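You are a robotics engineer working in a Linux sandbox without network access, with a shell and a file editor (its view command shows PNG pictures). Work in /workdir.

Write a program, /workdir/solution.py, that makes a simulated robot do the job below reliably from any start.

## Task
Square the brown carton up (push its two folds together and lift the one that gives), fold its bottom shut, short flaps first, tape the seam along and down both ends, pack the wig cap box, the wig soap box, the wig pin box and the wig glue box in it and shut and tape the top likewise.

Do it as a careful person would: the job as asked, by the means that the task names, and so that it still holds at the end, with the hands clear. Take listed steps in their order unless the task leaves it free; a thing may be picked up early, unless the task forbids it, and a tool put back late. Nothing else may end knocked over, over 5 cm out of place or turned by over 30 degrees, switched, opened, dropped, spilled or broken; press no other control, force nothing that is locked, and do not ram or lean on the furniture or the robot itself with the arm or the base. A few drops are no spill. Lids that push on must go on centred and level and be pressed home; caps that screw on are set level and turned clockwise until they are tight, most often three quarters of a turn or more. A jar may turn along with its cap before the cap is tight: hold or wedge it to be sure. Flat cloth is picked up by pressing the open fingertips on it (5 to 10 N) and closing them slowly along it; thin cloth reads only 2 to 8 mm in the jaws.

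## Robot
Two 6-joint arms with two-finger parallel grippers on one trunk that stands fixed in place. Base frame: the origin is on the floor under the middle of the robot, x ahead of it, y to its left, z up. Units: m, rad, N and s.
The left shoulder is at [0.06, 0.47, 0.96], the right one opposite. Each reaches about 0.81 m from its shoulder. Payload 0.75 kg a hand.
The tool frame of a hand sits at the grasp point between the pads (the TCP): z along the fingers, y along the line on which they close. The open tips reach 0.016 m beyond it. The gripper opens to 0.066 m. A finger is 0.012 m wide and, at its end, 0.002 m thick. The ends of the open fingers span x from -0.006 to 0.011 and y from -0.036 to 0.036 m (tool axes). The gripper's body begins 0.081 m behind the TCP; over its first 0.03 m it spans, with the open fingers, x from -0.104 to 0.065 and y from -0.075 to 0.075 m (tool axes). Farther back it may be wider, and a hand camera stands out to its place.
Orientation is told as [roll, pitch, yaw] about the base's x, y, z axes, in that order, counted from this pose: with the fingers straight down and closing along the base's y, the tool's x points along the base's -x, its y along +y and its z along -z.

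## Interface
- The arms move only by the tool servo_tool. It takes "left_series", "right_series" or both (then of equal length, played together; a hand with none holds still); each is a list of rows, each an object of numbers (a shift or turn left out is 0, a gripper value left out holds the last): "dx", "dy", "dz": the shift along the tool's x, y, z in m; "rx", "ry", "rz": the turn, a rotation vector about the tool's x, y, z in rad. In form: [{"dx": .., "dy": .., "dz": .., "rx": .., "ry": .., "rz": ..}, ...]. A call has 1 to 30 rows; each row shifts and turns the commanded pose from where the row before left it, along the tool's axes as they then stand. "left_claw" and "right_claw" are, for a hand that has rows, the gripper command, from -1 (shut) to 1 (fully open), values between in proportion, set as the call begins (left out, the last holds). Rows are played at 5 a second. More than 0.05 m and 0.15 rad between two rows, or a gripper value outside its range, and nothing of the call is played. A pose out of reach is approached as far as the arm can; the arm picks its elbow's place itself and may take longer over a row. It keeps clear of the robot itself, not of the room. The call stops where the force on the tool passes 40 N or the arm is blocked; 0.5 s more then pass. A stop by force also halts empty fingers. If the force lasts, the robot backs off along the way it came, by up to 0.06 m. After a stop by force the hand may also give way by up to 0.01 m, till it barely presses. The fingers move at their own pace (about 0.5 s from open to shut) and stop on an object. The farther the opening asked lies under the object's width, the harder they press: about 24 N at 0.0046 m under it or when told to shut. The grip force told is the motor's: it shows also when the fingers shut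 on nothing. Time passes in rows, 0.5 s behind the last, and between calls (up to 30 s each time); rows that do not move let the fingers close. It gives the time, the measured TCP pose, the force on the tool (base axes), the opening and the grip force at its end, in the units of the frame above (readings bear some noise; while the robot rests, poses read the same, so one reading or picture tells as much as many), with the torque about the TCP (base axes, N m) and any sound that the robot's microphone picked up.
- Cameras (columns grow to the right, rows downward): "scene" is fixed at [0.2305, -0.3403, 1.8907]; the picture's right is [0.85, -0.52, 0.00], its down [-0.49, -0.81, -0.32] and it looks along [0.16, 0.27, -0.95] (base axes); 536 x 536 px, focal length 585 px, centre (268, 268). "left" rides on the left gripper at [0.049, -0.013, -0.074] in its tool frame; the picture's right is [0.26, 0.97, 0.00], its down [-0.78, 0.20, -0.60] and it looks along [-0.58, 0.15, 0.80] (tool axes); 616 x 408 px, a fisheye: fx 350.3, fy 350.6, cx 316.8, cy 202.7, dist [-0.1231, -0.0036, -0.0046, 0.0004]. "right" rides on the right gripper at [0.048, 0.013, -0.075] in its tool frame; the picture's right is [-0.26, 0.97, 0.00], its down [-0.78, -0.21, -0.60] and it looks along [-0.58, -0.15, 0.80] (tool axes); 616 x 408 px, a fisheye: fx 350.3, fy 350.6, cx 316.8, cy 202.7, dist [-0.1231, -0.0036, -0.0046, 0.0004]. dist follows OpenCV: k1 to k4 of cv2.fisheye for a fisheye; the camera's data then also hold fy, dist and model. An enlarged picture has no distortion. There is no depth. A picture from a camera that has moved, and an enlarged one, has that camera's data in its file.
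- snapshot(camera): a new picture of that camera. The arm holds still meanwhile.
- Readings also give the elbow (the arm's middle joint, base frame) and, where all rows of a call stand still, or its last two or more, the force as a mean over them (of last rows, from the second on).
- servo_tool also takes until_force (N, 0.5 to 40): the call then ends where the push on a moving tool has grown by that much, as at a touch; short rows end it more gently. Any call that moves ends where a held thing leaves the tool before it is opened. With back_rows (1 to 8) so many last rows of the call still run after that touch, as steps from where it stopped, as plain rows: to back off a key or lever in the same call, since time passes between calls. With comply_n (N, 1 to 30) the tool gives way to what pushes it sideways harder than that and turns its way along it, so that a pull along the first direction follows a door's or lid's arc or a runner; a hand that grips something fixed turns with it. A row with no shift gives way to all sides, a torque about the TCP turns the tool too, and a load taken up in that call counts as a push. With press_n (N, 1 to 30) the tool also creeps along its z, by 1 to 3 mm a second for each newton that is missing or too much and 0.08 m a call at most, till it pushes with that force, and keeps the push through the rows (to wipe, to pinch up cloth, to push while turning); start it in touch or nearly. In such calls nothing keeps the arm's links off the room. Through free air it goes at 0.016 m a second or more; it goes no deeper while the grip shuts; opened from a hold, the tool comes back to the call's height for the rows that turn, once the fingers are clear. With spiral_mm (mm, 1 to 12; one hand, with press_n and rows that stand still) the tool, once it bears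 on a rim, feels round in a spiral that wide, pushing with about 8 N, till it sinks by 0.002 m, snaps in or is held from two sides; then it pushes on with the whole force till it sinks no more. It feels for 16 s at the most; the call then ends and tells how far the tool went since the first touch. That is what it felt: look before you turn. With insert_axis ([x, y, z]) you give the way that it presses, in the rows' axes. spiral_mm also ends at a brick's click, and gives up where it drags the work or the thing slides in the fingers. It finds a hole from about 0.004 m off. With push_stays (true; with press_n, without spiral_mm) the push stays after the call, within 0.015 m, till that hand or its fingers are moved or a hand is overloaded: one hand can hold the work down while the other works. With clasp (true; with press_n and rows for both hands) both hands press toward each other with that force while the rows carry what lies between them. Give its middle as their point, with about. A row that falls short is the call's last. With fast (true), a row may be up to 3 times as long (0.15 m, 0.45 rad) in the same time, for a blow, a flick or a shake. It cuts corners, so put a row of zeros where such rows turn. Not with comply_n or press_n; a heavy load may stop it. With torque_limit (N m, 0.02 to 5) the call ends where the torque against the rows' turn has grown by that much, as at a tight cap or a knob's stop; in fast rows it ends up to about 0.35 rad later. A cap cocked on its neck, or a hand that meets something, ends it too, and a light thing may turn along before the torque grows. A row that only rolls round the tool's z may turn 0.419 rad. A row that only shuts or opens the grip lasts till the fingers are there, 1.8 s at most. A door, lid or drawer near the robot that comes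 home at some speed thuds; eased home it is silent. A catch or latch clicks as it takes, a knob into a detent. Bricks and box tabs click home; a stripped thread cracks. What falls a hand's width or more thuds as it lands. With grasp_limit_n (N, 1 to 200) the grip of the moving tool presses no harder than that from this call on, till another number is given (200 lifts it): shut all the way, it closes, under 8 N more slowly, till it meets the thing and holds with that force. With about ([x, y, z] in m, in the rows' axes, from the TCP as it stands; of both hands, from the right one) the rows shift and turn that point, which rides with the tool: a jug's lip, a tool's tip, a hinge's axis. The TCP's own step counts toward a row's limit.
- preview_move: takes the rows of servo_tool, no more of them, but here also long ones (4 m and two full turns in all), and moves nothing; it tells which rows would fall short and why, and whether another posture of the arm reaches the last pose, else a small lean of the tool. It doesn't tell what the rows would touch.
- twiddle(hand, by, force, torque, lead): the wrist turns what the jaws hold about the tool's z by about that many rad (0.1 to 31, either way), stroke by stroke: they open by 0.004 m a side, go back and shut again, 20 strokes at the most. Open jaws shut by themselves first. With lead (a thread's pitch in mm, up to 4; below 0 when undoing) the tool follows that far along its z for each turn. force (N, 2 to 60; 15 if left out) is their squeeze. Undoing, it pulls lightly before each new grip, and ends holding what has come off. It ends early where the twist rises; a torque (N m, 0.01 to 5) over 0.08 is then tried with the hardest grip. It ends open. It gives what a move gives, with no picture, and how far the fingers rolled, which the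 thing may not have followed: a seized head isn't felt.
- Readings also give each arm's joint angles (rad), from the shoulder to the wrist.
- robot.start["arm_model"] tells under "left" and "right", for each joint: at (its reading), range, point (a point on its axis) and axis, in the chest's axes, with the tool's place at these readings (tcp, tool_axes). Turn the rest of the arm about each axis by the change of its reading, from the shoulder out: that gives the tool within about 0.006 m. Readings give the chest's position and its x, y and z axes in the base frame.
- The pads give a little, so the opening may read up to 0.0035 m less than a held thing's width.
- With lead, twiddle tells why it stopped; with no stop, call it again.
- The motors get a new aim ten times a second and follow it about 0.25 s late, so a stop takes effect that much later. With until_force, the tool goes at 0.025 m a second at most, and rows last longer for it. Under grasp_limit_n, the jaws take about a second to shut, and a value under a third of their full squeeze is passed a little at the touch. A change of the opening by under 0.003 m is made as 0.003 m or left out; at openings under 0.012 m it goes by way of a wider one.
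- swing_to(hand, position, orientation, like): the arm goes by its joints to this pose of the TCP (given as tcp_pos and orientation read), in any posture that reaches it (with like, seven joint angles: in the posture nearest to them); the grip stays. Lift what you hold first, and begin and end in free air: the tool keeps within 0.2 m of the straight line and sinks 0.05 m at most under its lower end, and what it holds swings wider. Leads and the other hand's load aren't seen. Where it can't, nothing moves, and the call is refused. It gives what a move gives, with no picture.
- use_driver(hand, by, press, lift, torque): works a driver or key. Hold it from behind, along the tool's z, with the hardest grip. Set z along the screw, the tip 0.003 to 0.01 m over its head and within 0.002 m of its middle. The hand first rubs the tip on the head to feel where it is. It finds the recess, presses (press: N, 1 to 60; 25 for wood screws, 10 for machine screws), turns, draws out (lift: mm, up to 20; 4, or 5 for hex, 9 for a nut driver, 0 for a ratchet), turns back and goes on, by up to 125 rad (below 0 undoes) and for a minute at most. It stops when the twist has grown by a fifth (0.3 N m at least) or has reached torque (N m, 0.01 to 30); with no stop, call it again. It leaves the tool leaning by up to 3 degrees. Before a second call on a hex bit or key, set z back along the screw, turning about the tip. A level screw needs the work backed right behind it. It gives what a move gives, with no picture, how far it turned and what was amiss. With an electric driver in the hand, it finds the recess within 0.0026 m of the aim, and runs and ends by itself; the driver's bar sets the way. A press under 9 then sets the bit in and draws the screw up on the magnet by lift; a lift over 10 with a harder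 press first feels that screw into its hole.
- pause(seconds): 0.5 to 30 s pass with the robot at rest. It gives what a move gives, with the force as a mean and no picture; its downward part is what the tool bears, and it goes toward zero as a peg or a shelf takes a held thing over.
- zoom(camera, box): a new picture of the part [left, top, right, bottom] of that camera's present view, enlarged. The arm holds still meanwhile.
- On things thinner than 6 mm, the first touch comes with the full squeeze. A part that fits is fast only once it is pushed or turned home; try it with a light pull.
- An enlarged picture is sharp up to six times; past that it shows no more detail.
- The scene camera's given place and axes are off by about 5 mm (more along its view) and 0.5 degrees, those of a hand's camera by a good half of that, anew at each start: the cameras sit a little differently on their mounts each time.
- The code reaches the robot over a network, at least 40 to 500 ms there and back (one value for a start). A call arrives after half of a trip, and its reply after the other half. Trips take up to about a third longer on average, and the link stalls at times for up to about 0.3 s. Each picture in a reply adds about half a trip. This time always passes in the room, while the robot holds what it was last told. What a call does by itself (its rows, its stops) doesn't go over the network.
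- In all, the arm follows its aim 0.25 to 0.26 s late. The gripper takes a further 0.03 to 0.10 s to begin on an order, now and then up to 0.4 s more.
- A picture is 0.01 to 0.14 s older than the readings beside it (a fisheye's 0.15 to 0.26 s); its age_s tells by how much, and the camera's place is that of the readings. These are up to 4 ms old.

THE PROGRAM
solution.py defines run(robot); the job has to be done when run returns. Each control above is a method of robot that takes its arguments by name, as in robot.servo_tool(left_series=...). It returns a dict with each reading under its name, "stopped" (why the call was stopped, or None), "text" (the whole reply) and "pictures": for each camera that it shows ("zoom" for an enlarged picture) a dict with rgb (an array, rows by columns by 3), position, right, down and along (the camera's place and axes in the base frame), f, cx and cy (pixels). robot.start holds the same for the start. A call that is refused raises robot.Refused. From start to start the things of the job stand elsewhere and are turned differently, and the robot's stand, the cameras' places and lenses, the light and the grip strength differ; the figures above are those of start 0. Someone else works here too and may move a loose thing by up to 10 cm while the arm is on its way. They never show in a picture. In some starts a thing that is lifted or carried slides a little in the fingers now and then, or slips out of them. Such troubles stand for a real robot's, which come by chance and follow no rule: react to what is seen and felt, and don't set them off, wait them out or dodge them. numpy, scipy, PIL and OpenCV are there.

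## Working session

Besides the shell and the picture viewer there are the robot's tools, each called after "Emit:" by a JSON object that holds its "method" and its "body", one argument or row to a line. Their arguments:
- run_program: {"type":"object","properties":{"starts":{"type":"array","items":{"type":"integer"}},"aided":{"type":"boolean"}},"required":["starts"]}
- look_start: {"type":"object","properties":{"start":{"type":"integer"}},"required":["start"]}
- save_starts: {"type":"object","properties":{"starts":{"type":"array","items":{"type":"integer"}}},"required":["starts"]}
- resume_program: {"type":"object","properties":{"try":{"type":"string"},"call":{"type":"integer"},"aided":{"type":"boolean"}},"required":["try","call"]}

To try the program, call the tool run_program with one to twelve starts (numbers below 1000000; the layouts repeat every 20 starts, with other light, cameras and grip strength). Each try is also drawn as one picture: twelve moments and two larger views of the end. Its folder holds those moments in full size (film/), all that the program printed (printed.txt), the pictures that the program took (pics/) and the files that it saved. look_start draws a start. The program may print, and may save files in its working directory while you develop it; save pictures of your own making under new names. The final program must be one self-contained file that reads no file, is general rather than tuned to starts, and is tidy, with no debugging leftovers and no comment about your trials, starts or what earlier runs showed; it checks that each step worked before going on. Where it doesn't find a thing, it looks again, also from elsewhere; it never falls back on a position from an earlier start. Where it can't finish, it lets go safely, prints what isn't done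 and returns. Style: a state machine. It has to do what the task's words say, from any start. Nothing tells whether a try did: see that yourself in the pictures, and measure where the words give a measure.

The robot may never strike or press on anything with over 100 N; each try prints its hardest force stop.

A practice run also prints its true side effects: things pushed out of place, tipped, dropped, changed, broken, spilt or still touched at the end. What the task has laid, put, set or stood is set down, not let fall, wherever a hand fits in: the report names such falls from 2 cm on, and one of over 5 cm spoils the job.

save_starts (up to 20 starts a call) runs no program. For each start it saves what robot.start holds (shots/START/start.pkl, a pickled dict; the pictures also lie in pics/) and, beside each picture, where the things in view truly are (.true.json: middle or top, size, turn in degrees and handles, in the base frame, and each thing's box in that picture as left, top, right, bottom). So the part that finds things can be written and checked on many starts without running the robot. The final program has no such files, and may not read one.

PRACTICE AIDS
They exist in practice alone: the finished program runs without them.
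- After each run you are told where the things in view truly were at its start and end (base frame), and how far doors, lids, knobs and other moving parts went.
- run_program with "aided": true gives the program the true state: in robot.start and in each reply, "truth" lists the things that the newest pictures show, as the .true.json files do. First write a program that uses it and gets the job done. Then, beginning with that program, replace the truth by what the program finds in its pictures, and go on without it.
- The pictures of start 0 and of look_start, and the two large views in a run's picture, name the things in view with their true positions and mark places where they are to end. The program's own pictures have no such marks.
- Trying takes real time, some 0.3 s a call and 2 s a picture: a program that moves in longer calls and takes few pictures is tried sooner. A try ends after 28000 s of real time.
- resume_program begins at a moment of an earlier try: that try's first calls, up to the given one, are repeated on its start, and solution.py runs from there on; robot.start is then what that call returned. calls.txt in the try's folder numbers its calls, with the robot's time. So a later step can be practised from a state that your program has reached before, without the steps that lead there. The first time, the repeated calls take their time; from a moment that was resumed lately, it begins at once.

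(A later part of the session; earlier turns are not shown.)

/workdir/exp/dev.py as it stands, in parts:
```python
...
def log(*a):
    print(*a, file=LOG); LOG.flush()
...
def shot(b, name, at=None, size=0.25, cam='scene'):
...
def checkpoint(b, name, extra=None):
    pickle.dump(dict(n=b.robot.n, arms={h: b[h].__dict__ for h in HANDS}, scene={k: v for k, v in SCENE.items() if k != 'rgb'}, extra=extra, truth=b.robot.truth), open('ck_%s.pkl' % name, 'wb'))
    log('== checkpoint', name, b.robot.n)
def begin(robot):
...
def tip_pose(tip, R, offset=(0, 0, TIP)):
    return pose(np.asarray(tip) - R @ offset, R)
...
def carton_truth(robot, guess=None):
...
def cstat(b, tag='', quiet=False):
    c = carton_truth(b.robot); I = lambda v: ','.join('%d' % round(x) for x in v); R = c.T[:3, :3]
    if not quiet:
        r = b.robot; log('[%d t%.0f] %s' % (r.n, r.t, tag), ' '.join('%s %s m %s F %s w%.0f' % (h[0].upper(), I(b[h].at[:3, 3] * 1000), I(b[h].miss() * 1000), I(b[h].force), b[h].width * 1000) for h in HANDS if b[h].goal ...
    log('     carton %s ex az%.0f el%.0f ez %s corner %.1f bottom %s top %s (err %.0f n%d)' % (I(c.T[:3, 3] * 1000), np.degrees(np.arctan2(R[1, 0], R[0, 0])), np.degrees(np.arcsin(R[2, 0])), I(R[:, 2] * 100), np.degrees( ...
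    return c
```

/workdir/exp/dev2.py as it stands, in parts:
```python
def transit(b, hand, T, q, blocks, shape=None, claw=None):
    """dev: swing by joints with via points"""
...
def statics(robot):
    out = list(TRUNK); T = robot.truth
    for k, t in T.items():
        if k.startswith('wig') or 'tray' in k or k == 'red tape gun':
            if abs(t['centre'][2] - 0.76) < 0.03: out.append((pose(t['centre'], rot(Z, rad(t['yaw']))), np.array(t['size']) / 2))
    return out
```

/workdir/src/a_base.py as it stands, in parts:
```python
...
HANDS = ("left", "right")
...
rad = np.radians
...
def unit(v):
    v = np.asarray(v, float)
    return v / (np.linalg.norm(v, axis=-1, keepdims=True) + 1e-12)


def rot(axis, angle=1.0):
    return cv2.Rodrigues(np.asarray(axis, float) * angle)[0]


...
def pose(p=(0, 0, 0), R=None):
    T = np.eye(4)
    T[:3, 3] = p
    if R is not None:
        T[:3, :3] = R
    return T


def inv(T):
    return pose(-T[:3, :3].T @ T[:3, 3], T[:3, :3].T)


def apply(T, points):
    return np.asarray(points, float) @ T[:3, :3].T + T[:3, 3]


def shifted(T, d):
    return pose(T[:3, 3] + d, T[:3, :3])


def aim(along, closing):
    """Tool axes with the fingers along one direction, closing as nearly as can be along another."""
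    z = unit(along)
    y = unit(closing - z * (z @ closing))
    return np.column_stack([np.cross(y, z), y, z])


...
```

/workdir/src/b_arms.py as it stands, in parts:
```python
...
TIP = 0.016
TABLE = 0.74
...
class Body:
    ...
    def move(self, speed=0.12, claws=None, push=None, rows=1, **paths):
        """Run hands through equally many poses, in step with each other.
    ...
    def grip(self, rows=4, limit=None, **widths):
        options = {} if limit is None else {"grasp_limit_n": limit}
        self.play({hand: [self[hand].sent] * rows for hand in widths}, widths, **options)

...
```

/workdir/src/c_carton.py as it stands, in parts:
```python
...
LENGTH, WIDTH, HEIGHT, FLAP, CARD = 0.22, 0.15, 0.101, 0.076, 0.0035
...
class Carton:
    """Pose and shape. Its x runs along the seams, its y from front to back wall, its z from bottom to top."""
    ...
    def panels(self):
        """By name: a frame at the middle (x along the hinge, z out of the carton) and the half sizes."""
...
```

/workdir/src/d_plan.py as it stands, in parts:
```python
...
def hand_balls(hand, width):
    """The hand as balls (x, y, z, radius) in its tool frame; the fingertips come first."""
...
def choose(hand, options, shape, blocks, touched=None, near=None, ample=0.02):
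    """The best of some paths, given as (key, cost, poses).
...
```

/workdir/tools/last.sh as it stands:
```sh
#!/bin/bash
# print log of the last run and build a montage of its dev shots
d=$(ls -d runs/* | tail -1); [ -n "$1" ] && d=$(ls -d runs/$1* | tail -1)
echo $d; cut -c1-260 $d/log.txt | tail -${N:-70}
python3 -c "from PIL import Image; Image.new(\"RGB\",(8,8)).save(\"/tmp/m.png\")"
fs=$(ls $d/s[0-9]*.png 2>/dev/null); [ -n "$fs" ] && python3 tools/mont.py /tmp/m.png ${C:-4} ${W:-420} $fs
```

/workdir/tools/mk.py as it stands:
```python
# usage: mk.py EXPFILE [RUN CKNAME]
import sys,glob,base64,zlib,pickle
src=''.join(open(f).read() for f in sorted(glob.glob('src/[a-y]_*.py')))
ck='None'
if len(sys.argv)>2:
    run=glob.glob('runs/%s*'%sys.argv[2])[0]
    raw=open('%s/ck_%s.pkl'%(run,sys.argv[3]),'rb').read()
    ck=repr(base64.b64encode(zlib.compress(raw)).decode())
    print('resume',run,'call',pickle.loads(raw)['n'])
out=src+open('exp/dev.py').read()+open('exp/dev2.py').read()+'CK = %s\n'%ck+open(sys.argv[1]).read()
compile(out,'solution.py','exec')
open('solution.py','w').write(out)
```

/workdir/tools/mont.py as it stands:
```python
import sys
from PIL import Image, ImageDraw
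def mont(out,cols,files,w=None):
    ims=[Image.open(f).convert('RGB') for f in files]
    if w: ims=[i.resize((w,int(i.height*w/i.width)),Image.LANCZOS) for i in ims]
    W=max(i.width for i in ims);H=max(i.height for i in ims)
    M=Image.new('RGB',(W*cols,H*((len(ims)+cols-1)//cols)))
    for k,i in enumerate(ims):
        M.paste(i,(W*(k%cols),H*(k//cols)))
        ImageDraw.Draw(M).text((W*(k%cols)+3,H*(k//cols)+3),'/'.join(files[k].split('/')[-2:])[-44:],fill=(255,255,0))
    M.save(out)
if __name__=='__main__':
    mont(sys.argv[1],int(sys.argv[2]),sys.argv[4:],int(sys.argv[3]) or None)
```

View /tmp/m.png

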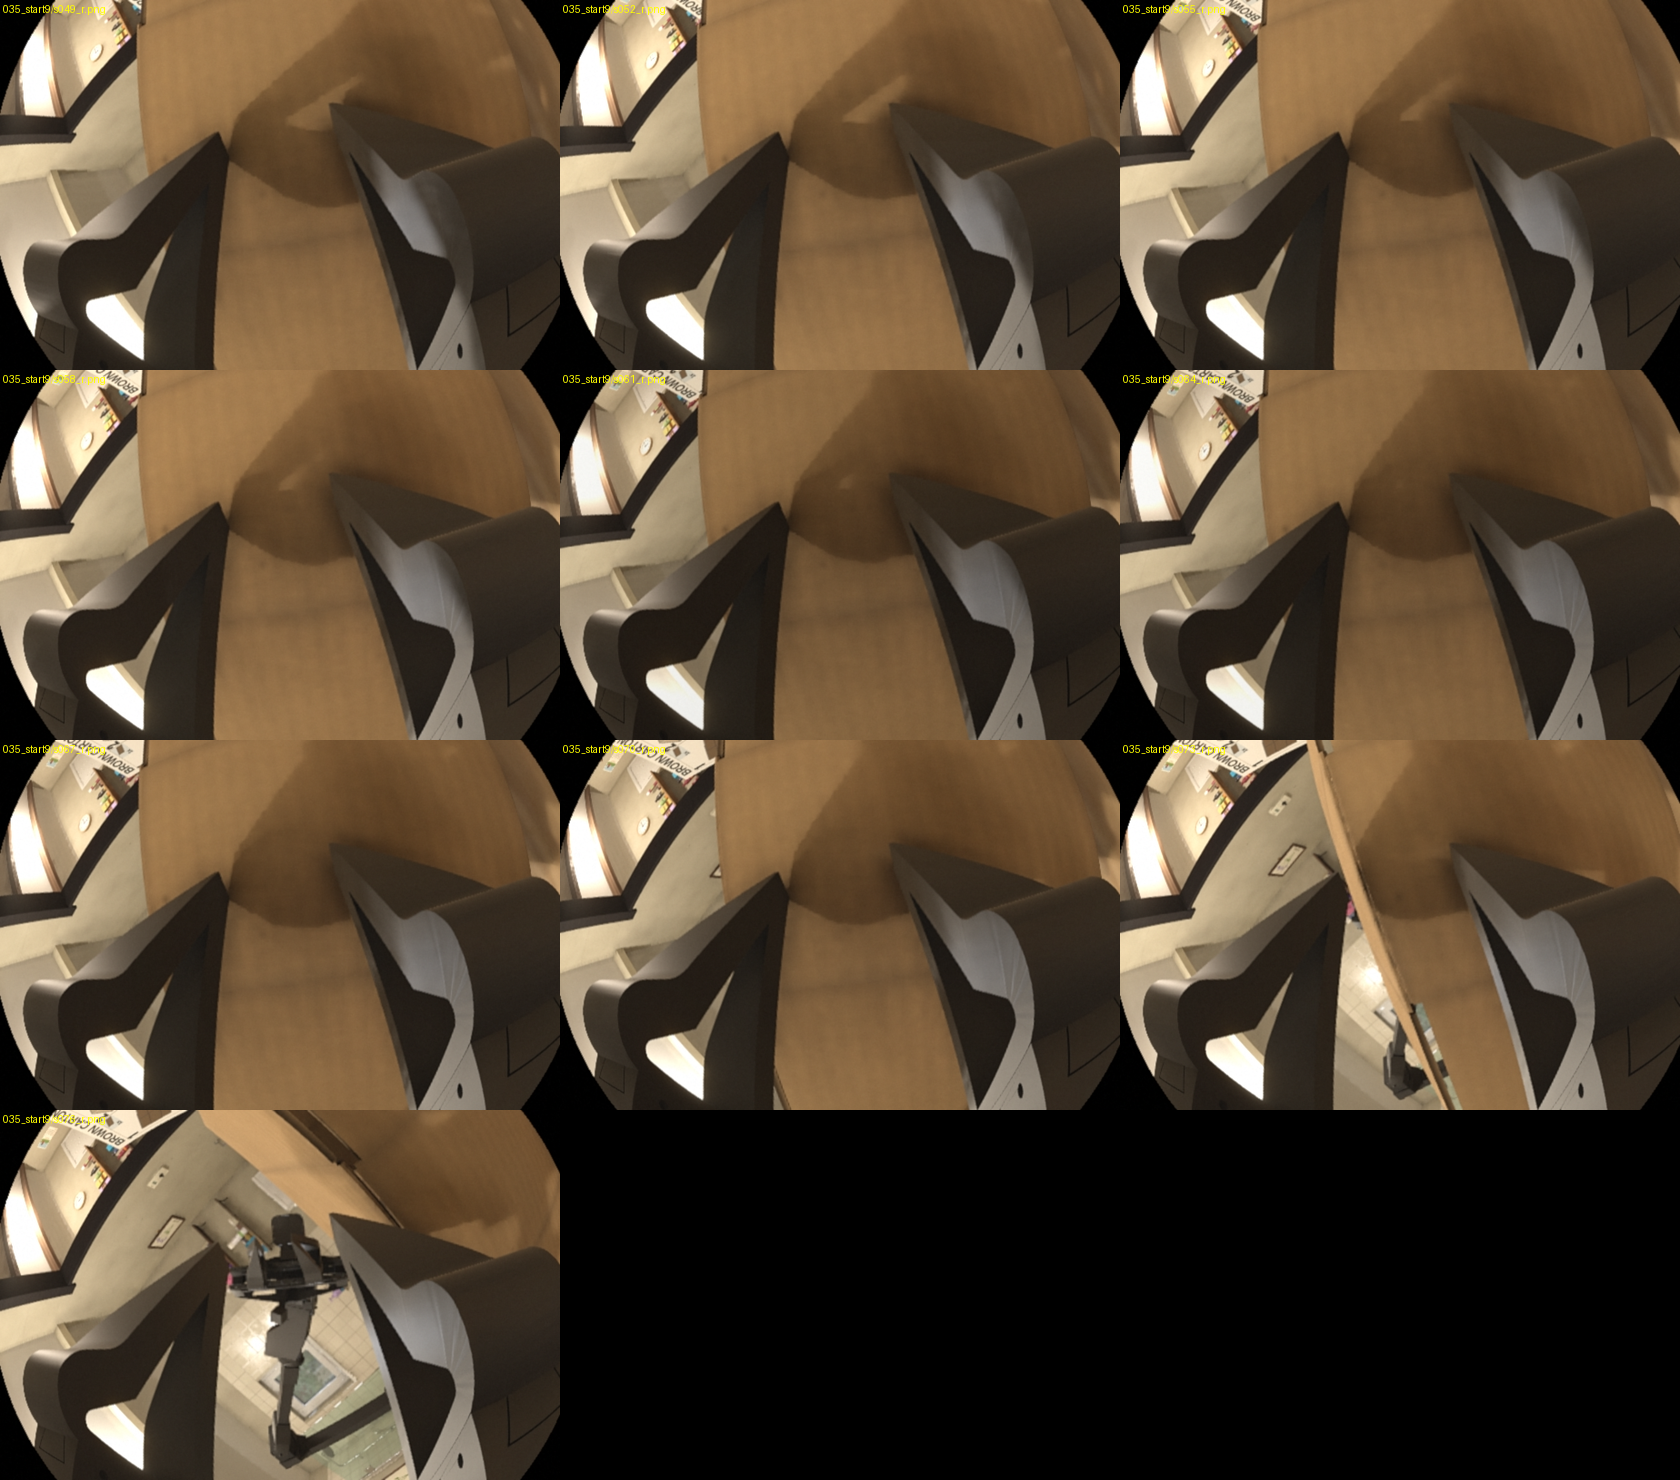

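```bash
cd /workdir
cat > exp/r4.py <<'EOF'
def driver(T, chi, psi, flip, out=0.0):
    R = rot(X, rad(chi)) @ aim([-np.cos(rad(psi)), -np.sin(rad(psi)), 0], flip * Z)
    edge = 0.005 * np.sign(-R[0, 0]) if psi else 0
    return T @ tip_pose([0.11 + CARD + out, 0, 0], R, (edge, 0, TIP))
def tail(T, t, az, e, spin, out=0.0):
    d = rot(Z, rad(-az)) @ t * np.cos(rad(e)) - Z * np.sin(rad(e))
    R = aim(d, np.cross(Z, d)) @ rot(Z, rad(spin))
    return tip_pose(apply(T, [-0.11 - CARD - out, 0, 0]), R, (0.005 * np.sign(R[:, 0] @ t), 0, TIP))
def roll(b, k, total, rest0, rest1, F=8, steps=6, shift=np.zeros(3), tell=True):
    robot = b.robot; T = k.T; t = unit(T[:3, 0] * [1, 1, 0])
    pts = np.array([apply(P, np.array([[i, j, 0] for i in (-1, 1) for j in (-1, 1)]) * h) for P, h in Carton(pose(), np.pi / 2, k.flaps).panels().values()]).reshape(-1, 3)
    def at(s, lift):
        R = rot(t, rad(total * s)) @ T[:3, :3]; p = T[:3, 3] + shift * s; p[2] = TABLE + 0.0017 - (pts @ R[2]).min() + lift
        return pose(p, R)
    S = statics(robot); ways = {}
    track = [at(0, 0)] + [at(s, 0.015) for s in np.linspace(0, 1, 7)] + [at(1, 0)]
    touched = [list(Carton(K, np.pi / 2, k.flaps).panels().values()) for K in track[:1] * 2 + track + track[-1:]]
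    P = dict(left=lambda K, key, out=0: driver(K, *key, out), right=lambda K, key, out=0: tail(K, t, *key, out))
    def path(h, key):
        near = P[h](track[0], key, 0.016)
        return [shifted(near, 0.05 * Z), near] + [P[h](K, key) for K in track] + [P[h](track[-1], key, 0.016)]
    keys = dict(left=[((chi, psi, flip), ((psi - 25) / 30) ** 2) for chi in range(0, 360, 15) for psi in (15, 25, 35, 45) for flip in (1, -1)],
                right=[((az, e, spin), (az ** 2 + e ** 2) / 40 ** 2) for az in (0, 15, 30) for e in (15, 25, 35, 45) for spin in (0, 90, 180, 270)])
    for h in HANDS:
        w = ways[h] = choose(h, [(key, c, path(h, key)) for key, c in keys[h]], hand_balls(h, 0.06 if h == 'left' else 0), S, touched, b[h].joints)
        log(h, w.key, w.cost, w.gap, w.q[0], w.q[-1])
    both = lambda K, out=0: {h: P[h](K, ways[h].key, out) for h in HANDS}
    for h in HANDS: transit(b, h, ways[h].path[0], ways[h].q[0], S + list(k.panels().values()))
    b.move(claws=dict(left=0.06, right=0.0), **both(T, 0.016)); robot.snapshot(camera='scene'); cstat(b, 'near')
    b.move(0.03, push=dict(left=-F * t, right=F * t), **both(T)); cstat(b, 'clasped')
    for s in np.linspace(0, 1, steps + 1):
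        K = at(s, 0.015)
        b.move(0.1, **both(K)); k = cstat(b, 'rolled %d' % (s * total))
        if tell: log('        tips in carton', (apply(inv(k.T) @ b['left'].at, [(0, i * 0.03, TIP) for i in (-1, 1)]) * 1000).round().tolist(), (apply(inv(k.T) @ b['right'].at, (0, 0, TIP)) * 1000).round().tolist())
        if np.linalg.norm(k.T[:3, 3] - K[:3, 3]) > 0.03: shot(b, 's', T[:3, 3], 0.3); return None
    b.move(0.03, **both(at(1, -0.002))); cstat(b, 'down')
    b.move(0.03, push=dict(left=0 * t, right=0 * t), **both(at(1, 0), 0.025)); k = cstat(b, 'released')
    shot(b, 's', k.T[:3, 3], 0.3); robot.snapshot(camera='scene')
    return k
def run(robot):
    b, (c, t, zl, zr, T0) = begin(robot); robot = b.robot
    robot.snapshot(camera='scene'); carton_truth(robot, T0); k = cstat(b)
    k = roll(b, k, 90, 0, 0, shift=0.02 * Y)
    if k: checkpoint(b, 'legs', k.T)
EOF
python3 tools/mk.py exp/r4.py 027 square
```

```text
resume runs/027_start9 call 37
```

Emit:
{"method": "resume_program", "body": {
  "try": "027_start9",
  "call": 37,
  "aided": true
}}

```text
start 9: the program ran to its end; ended at 83 s after 9 calls; force stops 0; side effects: carton right is still touched; carton left is still touched; picture: runs/036_start9/film.png
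truly, at the start (base frame, m): brown carton middle [0.4, 0.165, 0.742], turned -90.0 degrees; wig cap box middle [0.278, -0.202, 0.761], turned -97.0 degrees; brown carton inside top [0.355, 0.165, 0.818], turned -90.0 degrees; wig soap box middle [0.364, -0.209, 0.76], turned -95.0 degrees; wig pin box middle [0.446, -0.216, 0.758], turned -94.0 degrees; wig glue box middle [0.517, -0.222, 0.759], turned -92.0 degrees; brown carton left bottom flap middle [0.315, 0.2, 0.748], turned to 0.0 degrees (shut 90.0, open 0.0); brown carton front bottom flap middle [0.311, 0.165, 0.742], turned to 0.0 degrees (shut 90.0, open 0.0); brown carton left wall middle [0.4, 0.2, 0.748], turned to 2.0 degrees (shut 90.0, open 0.0); brown carton back bottom flap middle [0.311, 0.015, 0.751], turned to 0.0 degrees (shut 90.0, open 0.0); order tray middle [0.398, -0.212, 0.745], turned -95.0 degrees; brown carton back wall middle [0.4, 0.015, 0.751], turned to 178.0 degrees (shut 90.0, open 0.0); brown carton left top flap middle [0.485, 0.2, 0.748], turned to 0.0 degrees (shut 90.0, open 0.0); brown carton front top flap middle [0.489, 0.165, 0.742], turned to 0.0 degrees (shut 90.0, open 0.0); brown carton back top flap middle [0.489, 0.015, 0.751], turned to 0.0 degrees (shut 90.0, open 0.0); red tape gun middle [0.401, 0.418, 0.773], turned -4.0 degrees
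truly, at the end (base frame, m): brown carton middle [0.389, 0.118, 0.751], turned -97.0 degrees; wig cap box middle [0.278, -0.202, 0.761], turned -97.0 degrees; wig soap box middle [0.364, -0.209, 0.76], turned -95.0 degrees; wig pin box middle [0.446, -0.216, 0.758], turned -94.0 degrees; wig glue box middle [0.517, -0.222, 0.759], turned -92.0 degrees; brown carton right wall middle [0.372, -0.014, 0.833], turned to 68.4 degrees (shut 90.0, open 0.0); brown carton left wall middle [0.4, 0.207, 0.816], turned to 68.4 degrees (shut 90.0, open 0.0); brown carton right top flap middle [0.457, -0.024, 0.833], turned to -0.0 degrees (shut 90.0, open 0.0); brown carton left top flap middle [0.484, 0.197, 0.816], turned to 0.0 degrees (shut 90.0, open 0.0); brown carton right bottom flap middle [0.288, -0.003, 0.833], turned to -0.0 degrees (shut 90.0, open 0.0); brown carton left bottom flap middle [0.315, 0.218, 0.816], turned to 0.0 degrees (shut 90.0, open 0.0); brown carton back wall middle [0.383, 0.075, 0.898], turned to 111.6 degrees (shut 90.0, open 0.0); brown carton back top flap middle [0.472, 0.064, 0.898], turned to 0.0 degrees (shut 90.0, open 0.0); brown carton back bottom flap middle [0.295, 0.086, 0.898], turned to 0.0 degrees (shut 90.0, open 0.0); brown carton front top flap middle [0.477, 0.107, 0.751], turned to 0.0 degrees (shut 90.0, open 0.0); brown carton front bottom flap middle [0.301, 0.129, 0.751], turned to 0.0 degrees (shut 90.0, open 0.0)
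truly, parts that move: brown carton left bottom flap turns from 90 (shut) to 0 (open) degrees: 0 at the start, 0 to 0 on the way, 0 at the end; brown carton front bottom flap turns from 90 (shut) to 0 (open) degrees: 0 at the start, 0 to 0 on the way, 0 at the end; brown carton left wall turns from 90 (shut) to 0 (open) degrees: 2 at the start, 2 to 92.3 on the way, 68.4 at the end; brown carton back bottom flap turns from 90 (shut) to 0 (open) degrees: 0 at the start, 0 to 0 on the way, 0 at the end; brown carton back wall turns from 90 (shut) to 0 (open) degrees: 178 at the start, 87.7 to 178 on the way, 111.6 at the end; brown carton left top flap turns from 90 (shut) to 0 (open) degrees: 0 at the start, 0 to 0 on the way, 0 at the end; brown carton front top flap turns from 90 (shut) to 0 (open) degrees: 0 at the start, 0 to 0 on the way, 0 at the end; brown carton back top flap turns from 90 (shut) to 0 (open) degrees: 0 at the start, 0 to 0 on the way, 0 at the end
```

```bash
cd /workdir; N=45 C=1 W=800 tools/last.sh
```

```text
runs/036_start9
[38 t74]  L 400,237,852 m 1,0,1 F 8,-5,-8 w0 R 400,-108,938 m 0,1,-2 F 15,11,-4 w0
     carton 398,77,819 ex az86 el0 ez 100,-7,0 corner 92.3 bottom 0,0,0,0 top 0,0,0,0 (err 1 n9)
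left (0, 25, 1) 0.5989355912324483 0.017991180385636758 [-0.1835  0.4767  2.0423 -1.3932  1.1543  2.4555] [-0.1174  0.8713  1.6214 -1.257   1.8008  0.9583]
right (0, 35, 0) 1.1972954789205779 0.02486422538249051 [ 0.6445  0.4575  1.9093  1.5406  0.6692 -2.1188] [ 0.6837  0.4868  1.8551  1.5346  0.6423 -2.0763]
   transit left gap 15 1 [-0.18  0.48  2.04 -1.39  1.15  2.46]
   transit right gap 19 1 [ 0.64  0.46  1.91  1.54  0.67 -2.12]
[42 t79] near L 408,223,821 m 0,0,0 F -12,2,6 w60 R 387,-68,825 m -1,0,1 F 2,2,5 w0
     carton 398,77,819 ex az86 el-0 ez 100,-7,0 corner 92.3 bottom 0,0,0,0 top 0,0,0,0 (err 1 n10)
[43 t81] clasped L 405,203,822 m -2,-3,0 F -9,8,5 w60 R 386,-52,824 m -3,1,0 F -11,-16,7 w0
     carton 398,79,821 ex az89 el-2 ez 100,-2,0 corner 78.8 bottom 0,0,0,0 top 0,0,0,0 (err 1 n11)
[44 t82] rolled 0 L 403,200,839 m -4,-7,3 F 11,-1,-9 w60 R 383,-48,841 m -6,5,2 F 11,5,-12 w0
     carton 396,82,826 ex az88 el-6 ez 100,-4,0 corner 68.3 bottom 0,0,0,0 top 0,0,0,0 (err 1 n11)
        tips in carton [[104.0, 16.0, -28.0], [100.0, 16.0, 31.0]] [-117.0, -7.0, -8.0]
[45 t83] rolled 15 L 403,204,868 m -4,-6,2 F -4,0,-8 w60 R 382,-43,870 m -6,6,1 F 0,-6,-10 w0
     carton 386,97,825 ex az83 el-5 ez 99,-12,0 corner 68.4 bottom 0,0,0,0 top 0,0,0,0 (err 1 n11)
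        tips in carton [[89.0, 52.0, -26.0], [92.0, 37.0, 32.0]] [-129.0, 26.0, 12.0]
```

```bash
cd /workdir
cat > exp/p1.py <<'EOF'
def run(robot):
    b, (c, t, zl, zr, T0) = begin(robot); robot = b.robot
    robot.snapshot(camera='scene'); carton_truth(robot, T0); k = cstat(b); T = k.T; t = unit(T[:3, 0] * [1, 1, 0])
    S = statics(robot)
    hinge = np.array([0, WIDTH / 2 + CARD / 2, -HEIGHT / 2])
    def pinch(K, e, az, flip, bent=1.0, depth=0.022, back=0.0):
        R = rot(X, rad(e)) @ rot(Y, rad(-az)) @ aim(Z, flip * Y)
        p = hinge + rot(X, rad(e * bent)) @ [0, 0, -(FLAP - depth)]
        return K @ tip_pose(p - back * R[:, 2], R)
    pts = np.array([apply(P, np.array([[i, j, 0] for i in (-1, 1) for j in (-1, 1)]) * h) for P, h in Carton(pose()).panels().values()]).reshape(-1, 3)
    def at(deg, lift):
        R = rot(t, rad(deg)) @ T[:3, :3]; p = T[:3, 3].copy(); p[2] = TABLE + 0.0017 - (pts @ R[2]).min() + lift
        return pose(p, R)
    def path(e, az, flip):
        return [pinch(T, e, az, flip, 0.5, back=0.05), pinch(T, e, az, flip, 0.5)] + [pinch(at(d, 0.015), 0, az, flip) for d in (e + 5, 45, 60, 75, 90, 100)] + [pinch(at(90, 0), 0, az, flip, back=0.05)]
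    opts = [((e, az, flip), ((e - 10) / 15) ** 2 + (az / 40) ** 2, path(e, az, flip)) for e in (10, 15, 20, 25, 30) for az in (0, 15, 30, 45) for flip in (1, -1)]
    P = k.panels(); others = [v for n, v in P.items() if n != ('back', 'bottom')]
    w = choose('left', opts, hand_balls('left', 0.04), S, [others] * 2 + [[]] * 7, b['left'].joints)
    log(w.key, w.cost, w.gap, w.q[0], w.q[-1]); e, az, flip = w.key
    b.move(right=shifted(b['right'].goal, [0, -0.1, 0.05]))
    transit(b, 'left', w.path[0], w.q[0], S + list(P.values()))
    b.grip(left=0.04); shot(b, 'l', cam='left')
    b.move(0.05, left=w.path[1]); shot(b, 'l', cam='left'); robot.snapshot(camera='scene'); cstat(b, 'around')
    b.move(0.02, left=pinch(T, e, az, flip), claws=dict(left=0.0), rows=5); cstat(b, 'pinched'); shot(b, 'l', cam='left'); robot.snapshot(camera='scene')
    for d in (e + 5, 45, 70, 90, 98):
        b.move(0.1, left=pinch(at(d, 0.02), 0, az, flip)); k = cstat(b, 'rolled %d' % d)
    shot(b, 's', k.T[:3, 3], 0.3); robot.snapshot(camera='scene')
    b.move(0.04, left=pinch(at(90, 0.0), 0, az, flip)); cstat(b, 'down')
    b.grip(left=0.03)
    b.move(0.06, left=pinch(at(90, 0.0), 0, az, flip, back=0.06)); k = cstat(b, 'off')
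    shot(b, 's', k.T[:3, 3], 0.3); robot.snapshot(camera='scene')
    checkpoint(b, 'legs', k.T)
EOF
python3 tools/mk.py exp/p1.py 027 square
```

```text
resume runs/027_start9 call 37
```

Emit:
{"method": "resume_program", "body": {
  "try": "027_start9",
  "call": 37,
  "aided": true
}}

```text
start 9: the program crashed; ended at 91 s after 13 calls; force stops 0; side effects: none; picture: runs/037_start9/film.png
truly, at the start (base frame, m): brown carton middle [0.4, 0.165, 0.742], turned -90.0 degrees; wig cap box middle [0.278, -0.202, 0.761], turned -97.0 degrees; brown carton inside top [0.355, 0.165, 0.818], turned -90.0 degrees; wig soap box middle [0.364, -0.209, 0.76], turned -95.0 degrees; wig pin box middle [0.446, -0.216, 0.758], turned -94.0 degrees; wig glue box middle [0.517, -0.222, 0.759], turned -92.0 degrees; brown carton left bottom flap middle [0.315, 0.2, 0.748], turned to 0.0 degrees (shut 90.0, open 0.0); brown carton front bottom flap middle [0.311, 0.165, 0.742], turned to 0.0 degrees (shut 90.0, open 0.0); brown carton left wall middle [0.4, 0.2, 0.748], turned to 2.0 degrees (shut 90.0, open 0.0); brown carton back bottom flap middle [0.311, 0.015, 0.751], turned to 0.0 degrees (shut 90.0, open 0.0); order tray middle [0.398, -0.212, 0.745], turned -95.0 degrees; brown carton back wall middle [0.4, 0.015, 0.751], turned to 178.0 degrees (shut 90.0, open 0.0); brown carton left top flap middle [0.485, 0.2, 0.748], turned to 0.0 degrees (shut 90.0, open 0.0); brown carton front top flap middle [0.489, 0.165, 0.742], turned to 0.0 degrees (shut 90.0, open 0.0); brown carton back top flap middle [0.489, 0.015, 0.751], turned to 0.0 degrees (shut 90.0, open 0.0); red tape gun middle [0.401, 0.418, 0.773], turned -4.0 degrees
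truly, at the end (base frame, m): brown carton middle [0.422, 0.071, 0.742], turned -97.0 degrees; wig cap box middle [0.278, -0.202, 0.761], turned -97.0 degrees; brown carton inside top [0.377, 0.076, 0.818], turned -97.0 degrees; wig soap box middle [0.364, -0.209, 0.76], turned -95.0 degrees; wig pin box middle [0.446, -0.216, 0.758], turned -94.0 degrees; wig glue box middle [0.517, -0.222, 0.759], turned -92.0 degrees; brown carton back bottom flap middle [0.332, 0.07, 0.894], turned to 1.3 degrees (shut 90.0, open 0.0); brown carton back wall middle [0.42, 0.06, 0.895], turned to 94.4 degrees (shut 90.0, open 0.0); brown carton back top flap middle [0.509, 0.05, 0.895], turned to 0.0 degrees (shut 90.0, open 0.0); brown carton left bottom flap middle [0.35, 0.186, 0.819], turned to 0.0 degrees (shut 90.0, open 0.0); brown carton right wall middle [0.408, -0.046, 0.818], turned to 85.6 degrees (shut 90.0, open 0.0); brown carton left wall middle [0.434, 0.176, 0.819], turned to 85.6 degrees (shut 90.0, open 0.0); order tray middle [0.398, -0.212, 0.745], turned -95.0 degrees; brown carton right top flap middle [0.492, -0.056, 0.818], turned to -0.0 degrees (shut 90.0, open 0.0); brown carton right bottom flap middle [0.324, -0.036, 0.818], turned to -0.0 degrees (shut 90.0, open 0.0); brown carton left top flap middle [0.518, 0.167, 0.819], turned to 0.0 degrees (shut 90.0, open 0.0)
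truly, parts that move: brown carton left bottom flap turns from 90 (shut) to 0 (open) degrees: 0 at the start, 0 to 0 on the way, 0 at the end; brown carton front bottom flap turns from 90 (shut) to 0 (open) degrees: 0 at the start, 0 to 0 on the way, 0 at the end; brown carton left wall turns from 90 (shut) to 0 (open) degrees: 2 at the start, 2 to 92.3 on the way, 85.6 at the end; brown carton back bottom flap turns from 90 (shut) to 0 (open) degrees: 0 at the start, 0 to 6.9 on the way, 1.3 at the end; brown carton back wall turns from 90 (shut) to 0 (open) degrees: 178 at the start, 87.7 to 178 on the way, 94.4 at the end; brown carton left top flap turns from 90 (shut) to 0 (open) degrees: 0 at the start, 0 to 0 on the way, 0 at the end; brown carton front top flap turns from 90 (shut) to 0 (open) degrees: 0 at the start, 0 to 0 on the way, -0 at the end; brown carton back top flap turns from 90 (shut) to 0 (open) degrees: 0 at the start, 0 to 0 on the way, 0 at the end
Traceback (most recent call last):
  File "solution.py", line 633, in run
    b.move(0.1, left=pinch(at(d, 0.02), 0, az, flip)); k = cstat(b, 'rolled %d' % d)
    ~~~~~~^^^^^^^^^^^^^^^^^^^^^^^^^^^^^^^^^^^^^^^^^^^
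  File "solution.py", line 266, in move
    raise Trouble("the %s arm can't go through %s %s" % (hand, T[:3, 3].round(2), q.round(2)))
<run_path>.Trouble: the left arm can't go through [0.36 0.09 1.04] [-1.01 -0.05  2.01  0.86  0.33  0.17]
```

```bash
cd /workdir; N=45 C=3 W=500 tools/last.sh
```

```text
runs/037_start9
[38 t74]  L 400,237,852 m 1,0,1 F 8,-5,-8 w0 R 400,-108,938 m 0,1,-2 F 15,11,-4 w0
     carton 398,77,819 ex az86 el0 ez 100,-7,0 corner 92.3 bottom 0,0,0,0 top 0,0,0,0 (err 1 n9)
(30, 30, 1) 9.490308497631897 0.015810260019213162 [-1.3849 -0.0044  2.4779  1.9782  0.713  -1.1688] [-0.5609  0.5155  1.0166 -0.4666  1.3666  1.1173]
   transit left gap 16 2 [-1.38 -0.    2.48  1.98  0.71 -1.17]
[46 t86] around L 282,92,917 m -1,-1,0 F -6,10,5 w40 R 399,-209,989 m -1,0,0 F 9,5,-4 w0
     carton 416,66,818 ex az84 el0 ez 99,-10,0 corner 85.9 bottom 0,0,7,0 top 0,0,0,0 (err 1 n9)
[47 t88] pinched L 290,93,930 m 0,1,0 F -2,1,-11 w0 R 398,-209,990 m -2,0,0 F 8,4,-3 w0
     carton 421,65,818 ex az83 el0 ez 99,-12,0 corner 85.6 bottom 0,0,1,0 top 0,0,0,0 (err 1 n9)
[50 t91] rolled 35 L 346,89,1028 m 0,1,0 F -2,-2,-7 w0 R 398,-209,990 m -2,0,0 F 7,3,-2 w0
     carton 421,65,818 ex az83 el0 ez 99,-12,0 corner 85.6 bottom 0,0,1,0 top 0,0,0,0 (err 1 n9)
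```

View /tmp/m.png

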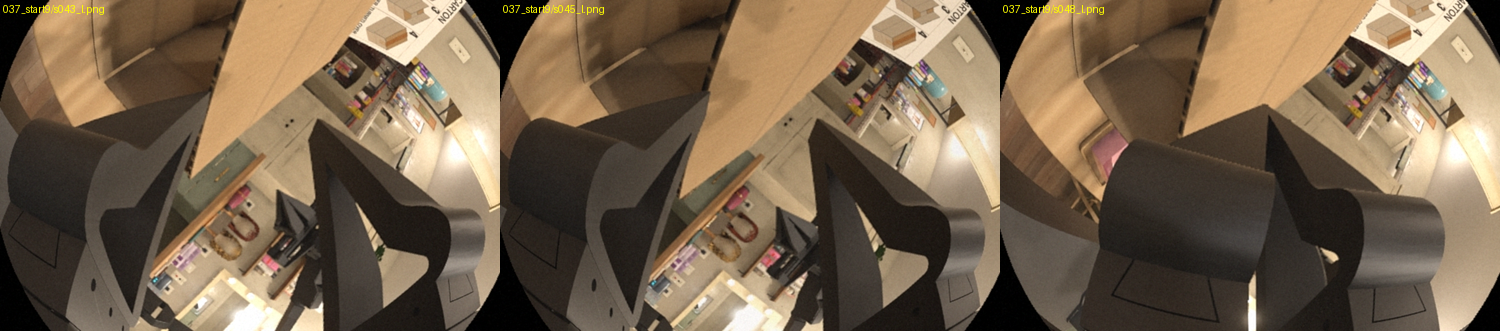

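```bash
cd /workdir
cat > exp/p1.py <<'EOF'
def run(robot):
    b, (c, t, zl, zr, T0) = begin(robot); robot = b.robot
    robot.snapshot(camera='scene'); carton_truth(robot, T0); k = cstat(b); T = k.T; t = unit(T[:3, 0] * [1, 1, 0])
    S = statics(robot)
    hinge = np.array([0, WIDTH / 2 + CARD / 2, -HEIGHT / 2])
    def axes(e, az, flip): return rot(X, rad(e)) @ rot(Y, rad(-az)) @ aim(Z, flip * Y)
    def pinch(K, e, az, flip, depth=0.026, back=0.0):
        R = axes(e, az, flip); p = hinge + rot(X, rad(e)) @ [0, 0, -(FLAP - depth)]
        return K @ tip_pose(p - back * R[:, 2], R)
    def around(e, az, flip, back=0.0):
        R = axes(e, az, flip); edge = hinge - FLAP * Z
        return T @ tip_pose(edge + rot(X, rad(e)) @ [0, 0.06 / 2 - 0.014, 0.03] - back * R[:, 2], R)
    pts = np.array([apply(P, np.array([[i, j, 0] for i in (-1, 1) for j in (-1, 1)]) * h) for P, h in Carton(pose()).panels().values()]).reshape(-1, 3)
    def at(deg, lift, yaw):
        R = rot(Z, rad(yaw) * min(deg / 90, 1)) @ rot(t, rad(deg)) @ T[:3, :3]; p = T[:3, 3] + min(deg / 90, 1) * np.array([-0.02, 0.03, 0]); p[2] = TABLE + 0.0017 - (pts @ R[2]).min() + lift
        return pose(p, R)
    def path(e, az, flip, yaw):
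        return [around(e, az, flip, 0.055), around(e, az, flip), pinch(T, e, az, flip)] + [pinch(at(d, 0.015, yaw), 0, az, flip) for d in np.linspace(e + 5, 100, 12)] + [pinch(at(90, 0, yaw), 0, az, flip, back=0.05)]
    opts = [((e, az, flip, yaw), ((e - 10) / 15) ** 2 + (az / 40) ** 2 + ((yaw + 25) / 20) ** 2, path(e, az, flip, yaw)) for e in (10, 15, 20, 25, 30) for az in (0, 15, 30, 45) for flip in (1, -1) for yaw in (0, -15, -30)]
    P = k.panels(); others = [v for n, v in P.items() if n != ('back', 'bottom')]
    w = choose('left', opts, hand_balls('left', 0.05), S, [others] * 2 + [[]] * 14, b['left'].joints, ample=0.015)
    log(w.key, w.cost, w.gap, w.q[0], w.q[-1]); e, az, flip, yaw = w.key
    b.move(right=shifted(b['right'].goal, [0, -0.1, 0.05]))
    transit(b, 'left', w.path[0], w.q[0], S + list(P.values()))
    b.grip(left=0.06); shot(b, 'l', cam='left')
    b.move(0.05, left=w.path[1]); shot(b, 'l', cam='left'); robot.snapshot(camera='scene'); cstat(b, 'around')
    b.move(0.02, left=w.path[2], claws=dict(left=0.0), rows=4); cstat(b, 'pinched'); shot(b, 'l', cam='left'); robot.snapshot(camera='scene')
    for i in (3, 6, 9, 12):
        b.move(0.1, left=w.path[i:i + 3]); k = cstat(b, 'rolled %d' % i)
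    shot(b, 's', k.T[:3, 3], 0.3); robot.snapshot(camera='scene')
    b.move(0.04, left=pinch(at(90, 0.0, yaw), 0, az, flip)); cstat(b, 'down')
    b.grip(left=0.03)
    b.move(0.06, left=w.path[-1]); k = cstat(b, 'off')
    shot(b, 's', k.T[:3, 3], 0.3); robot.snapshot(camera='scene')
    checkpoint(b, 'legs', k.T)
EOF
python3 tools/mk.py exp/p1.py 027 square
```

```text
resume runs/027_start9 call 37
```

Emit:
{"method": "resume_program", "body": {
  "try": "027_start9",
  "call": 37,
  "aided": true
}}

```text
start 9: the program ran to its end; ended at 104 s after 24 calls; force stops 0; side effects: none; picture: runs/038_start9/film.png
truly, at the start (base frame, m): brown carton middle [0.4, 0.165, 0.742], turned -90.0 degrees; wig cap box middle [0.278, -0.202, 0.761], turned -97.0 degrees; brown carton inside top [0.355, 0.165, 0.818], turned -90.0 degrees; wig soap box middle [0.364, -0.209, 0.76], turned -95.0 degrees; wig pin box middle [0.446, -0.216, 0.758], turned -94.0 degrees; wig glue box middle [0.517, -0.222, 0.759], turned -92.0 degrees; brown carton left bottom flap middle [0.315, 0.2, 0.748], turned to 0.0 degrees (shut 90.0, open 0.0); brown carton front bottom flap middle [0.311, 0.165, 0.742], turned to 0.0 degrees (shut 90.0, open 0.0); brown carton left wall middle [0.4, 0.2, 0.748], turned to 2.0 degrees (shut 90.0, open 0.0); brown carton back bottom flap middle [0.311, 0.015, 0.751], turned to 0.0 degrees (shut 90.0, open 0.0); order tray middle [0.398, -0.212, 0.745], turned -95.0 degrees; brown carton back wall middle [0.4, 0.015, 0.751], turned to 178.0 degrees (shut 90.0, open 0.0); brown carton left top flap middle [0.485, 0.2, 0.748], turned to 0.0 degrees (shut 90.0, open 0.0); brown carton front top flap middle [0.489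, 0.165, 0.742], turned to 0.0 degrees (shut 90.0, open 0.0); brown carton back top flap middle [0.489, 0.015, 0.751], turned to 0.0 degrees (shut 90.0, open 0.0); red tape gun middle [0.401, 0.418, 0.773], turned -4.0 degrees
truly, at the end (base frame, m): brown carton middle [0.305, 0.094, 0.866], turned -89.0 degrees; wig cap box middle [0.278, -0.202, 0.761], turned -97.0 degrees; wig soap box middle [0.364, -0.209, 0.76], turned -95.0 degrees; wig pin box middle [0.446, -0.216, 0.758], turned -94.0 degrees; wig glue box middle [0.517, -0.222, 0.759], turned -92.0 degrees; brown carton back bottom flap middle [0.463, 0.092, 0.955], turned to -6.9 degrees (shut 90.0, open 0.0); brown carton left bottom flap middle [0.38, 0.205, 0.951], turned to 0.0 degrees (shut 90.0, open 0.0); brown carton front bottom flap middle [0.305, 0.094, 0.955], turned to 0.2 degrees (shut 90.0, open 0.0); brown carton back wall middle [0.459, 0.092, 0.866], turned to 91.6 degrees (shut 90.0, open 0.0); brown carton right bottom flap middle [0.383, -0.019, 0.951], turned to -0.0 degrees (shut 90.0, open 0.0); brown carton left wall middle [0.38, 0.205, 0.866], turned to 88.4 degrees (shut 90.0, open 0.0); brown carton right wall middle [0.384, -0.019, 0.866], turned to 88.4 degrees (shut 90.0, open 0.0); order tray middle [0.398, -0.212, 0.745], turned -95.0 degrees; brown carton back top flap middle [0.459, 0.092, 0.778], turned to 0.0 degrees (shut 90.0, open 0.0); brown carton right top flap middle [0.383, -0.019, 0.782], turned to 0.0 degrees (shut 90.0, open 0.0); brown carton left top flap middle [0.38, 0.205, 0.782], turned to -0.0 degrees (shut 90.0, open 0.0)
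truly, parts that move: brown carton left bottom flap turns from 90 (shut) to 0 (open) degrees: 0 at the start, 0 to 0 on the way, 0 at the end; brown carton front bottom flap turns from 90 (shut) to 0 (open) degrees: 0 at the start, 0 to 0.2 on the way, 0.2 at the end; brown carton left wall turns from 90 (shut) to 0 (open) degrees: 2 at the start, 2 to 93.1 on the way, 88.4 at the end; brown carton back bottom flap turns from 90 (shut) to 0 (open) degrees: 0 at the start, -24.5 to 0 on the way, -6.9 at the end; brown carton back wall turns from 90 (shut) to 0 (open) degrees: 178 at the start, 86.9 to 178 on the way, 91.6 at the end; brown carton left top flap turns from 90 (shut) to 0 (open) degrees: 0 at the start, 0 to 0 on the way, -0 at the end; brown carton front top flap turns from 90 (shut) to 0 (open) degrees: 0 at the start, 0 to 1.5 on the way, 1.4 at the end; brown carton back top flap turns from 90 (shut) to 0 (open) degrees: 0 at the start, 0 to 0 on the way, 0 at the end
```

```bash
cd /workdir; N=45 C=3 W=500 tools/last.sh
```

```text
runs/038_start9
[38 t74]  L 400,237,852 m 1,0,1 F 8,-5,-8 w0 R 400,-108,938 m 0,1,-2 F 15,11,-4 w0
     carton 398,77,819 ex az86 el0 ez 100,-7,0 corner 92.3 bottom 0,0,0,0 top 0,0,0,0 (err 1 n9)
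(30, 15, 1, 0) 10.006019220112366 0.011656435175094525 [-1.4917  0.1432  2.2659  1.5177  0.912  -0.8514] [-0.6446  0.5201  0.9334 -0.2189  1.5438  0.9841]
   transit left gap 12 3 [-1.49  0.14  2.27  1.52  0.91 -0.85]
[47 t86] around L 292,89,901 m 0,1,-1 F -5,11,4 w60 R 398,-209,989 m -2,0,0 F 10,4,-2 w0
     carton 398,77,819 ex az86 el-0 ez 100,-7,0 corner 92.3 bottom 0,0,0,0 top 0,0,0,0 (err 1 n10)
[48 t89] pinched L 291,87,930 m 0,-1,2 F 2,3,-8 w3 R 398,-209,989 m -2,0,0 F 7,4,-3 w0
     carton 392,78,823 ex az89 el-1 ez 100,-2,-4 corner 93.1 bottom 0,0,-24,0 top 0,0,0,0 (err 1 n9)
[51 t92] rolled 3 L 364,100,1035 m 0,2,-3 F -7,12,-6 w2 R 398,-210,990 m -2,0,0 F 8,4,-2 w0
     carton 389,88,900 ex az90 el-3 ez 76,-3,-65 corner 89.7 bottom 0,0,-9,0 top 0,0,0,0 (err 1 n10)
[52 t94] rolled 6 L 401,100,1037 m -2,-1,-4 F -10,13,-7 w2 R 398,-210,990 m -2,0,0 F 8,3,-2 w0
     carton 383,88,903 ex az90 el-3 ez 52,-4,-85 corner 89.3 bottom 0,0,-9,0 top 0,0,0,0 (err 1 n10)
[53 t95] rolled 9 L 440,104,1014 m 0,0,-3 F -16,14,-8 w2 R 398,-210,990 m -2,0,0 F 7,4,-1 w0
     carton 383,93,892 ex az90 el-2 ez 26,-3,-97 corner 89.0 bottom 0,0,-9,0 top 0,0,0,0 (err 1 n10)
[54 t97] rolled 12 L 473,104,993 m 0,0,-3 F -26,19,-9 w2 R 398,-210,990 m -2,0,1 F 5,3,-3 w0
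     carton 383,96,892 ex az89 el-1 ez -3,-2,-100 corner 88.9 bottom 0,0,-10,0 top 0,0,0,0 (err 1 n10)
[57 t100] down L 454,106,986 m 0,0,2 F 21,-16,5 w2 R 398,-210,990 m -2,0,1 F 5,2,-2 w0
     carton 380,95,876 ex az90 el-2 ez 9,-3,-100 corner 88.8 bottom 0,0,-7,0 top 0,0,0,0 (err 1 n10)
[59 t103] off L 455,119,1033 m 0,0,1 F -1,0,-10 w30 R 398,-210,991 m -2,0,1 F 5,3,-3 w0
     carton 382,93,866 ex az91 el0 ez 0,0,-100 corner 88.4 bottom 0,0,-7,0 top 1,0,0,0 (err 1 n11)
== checkpoint legs 61
```

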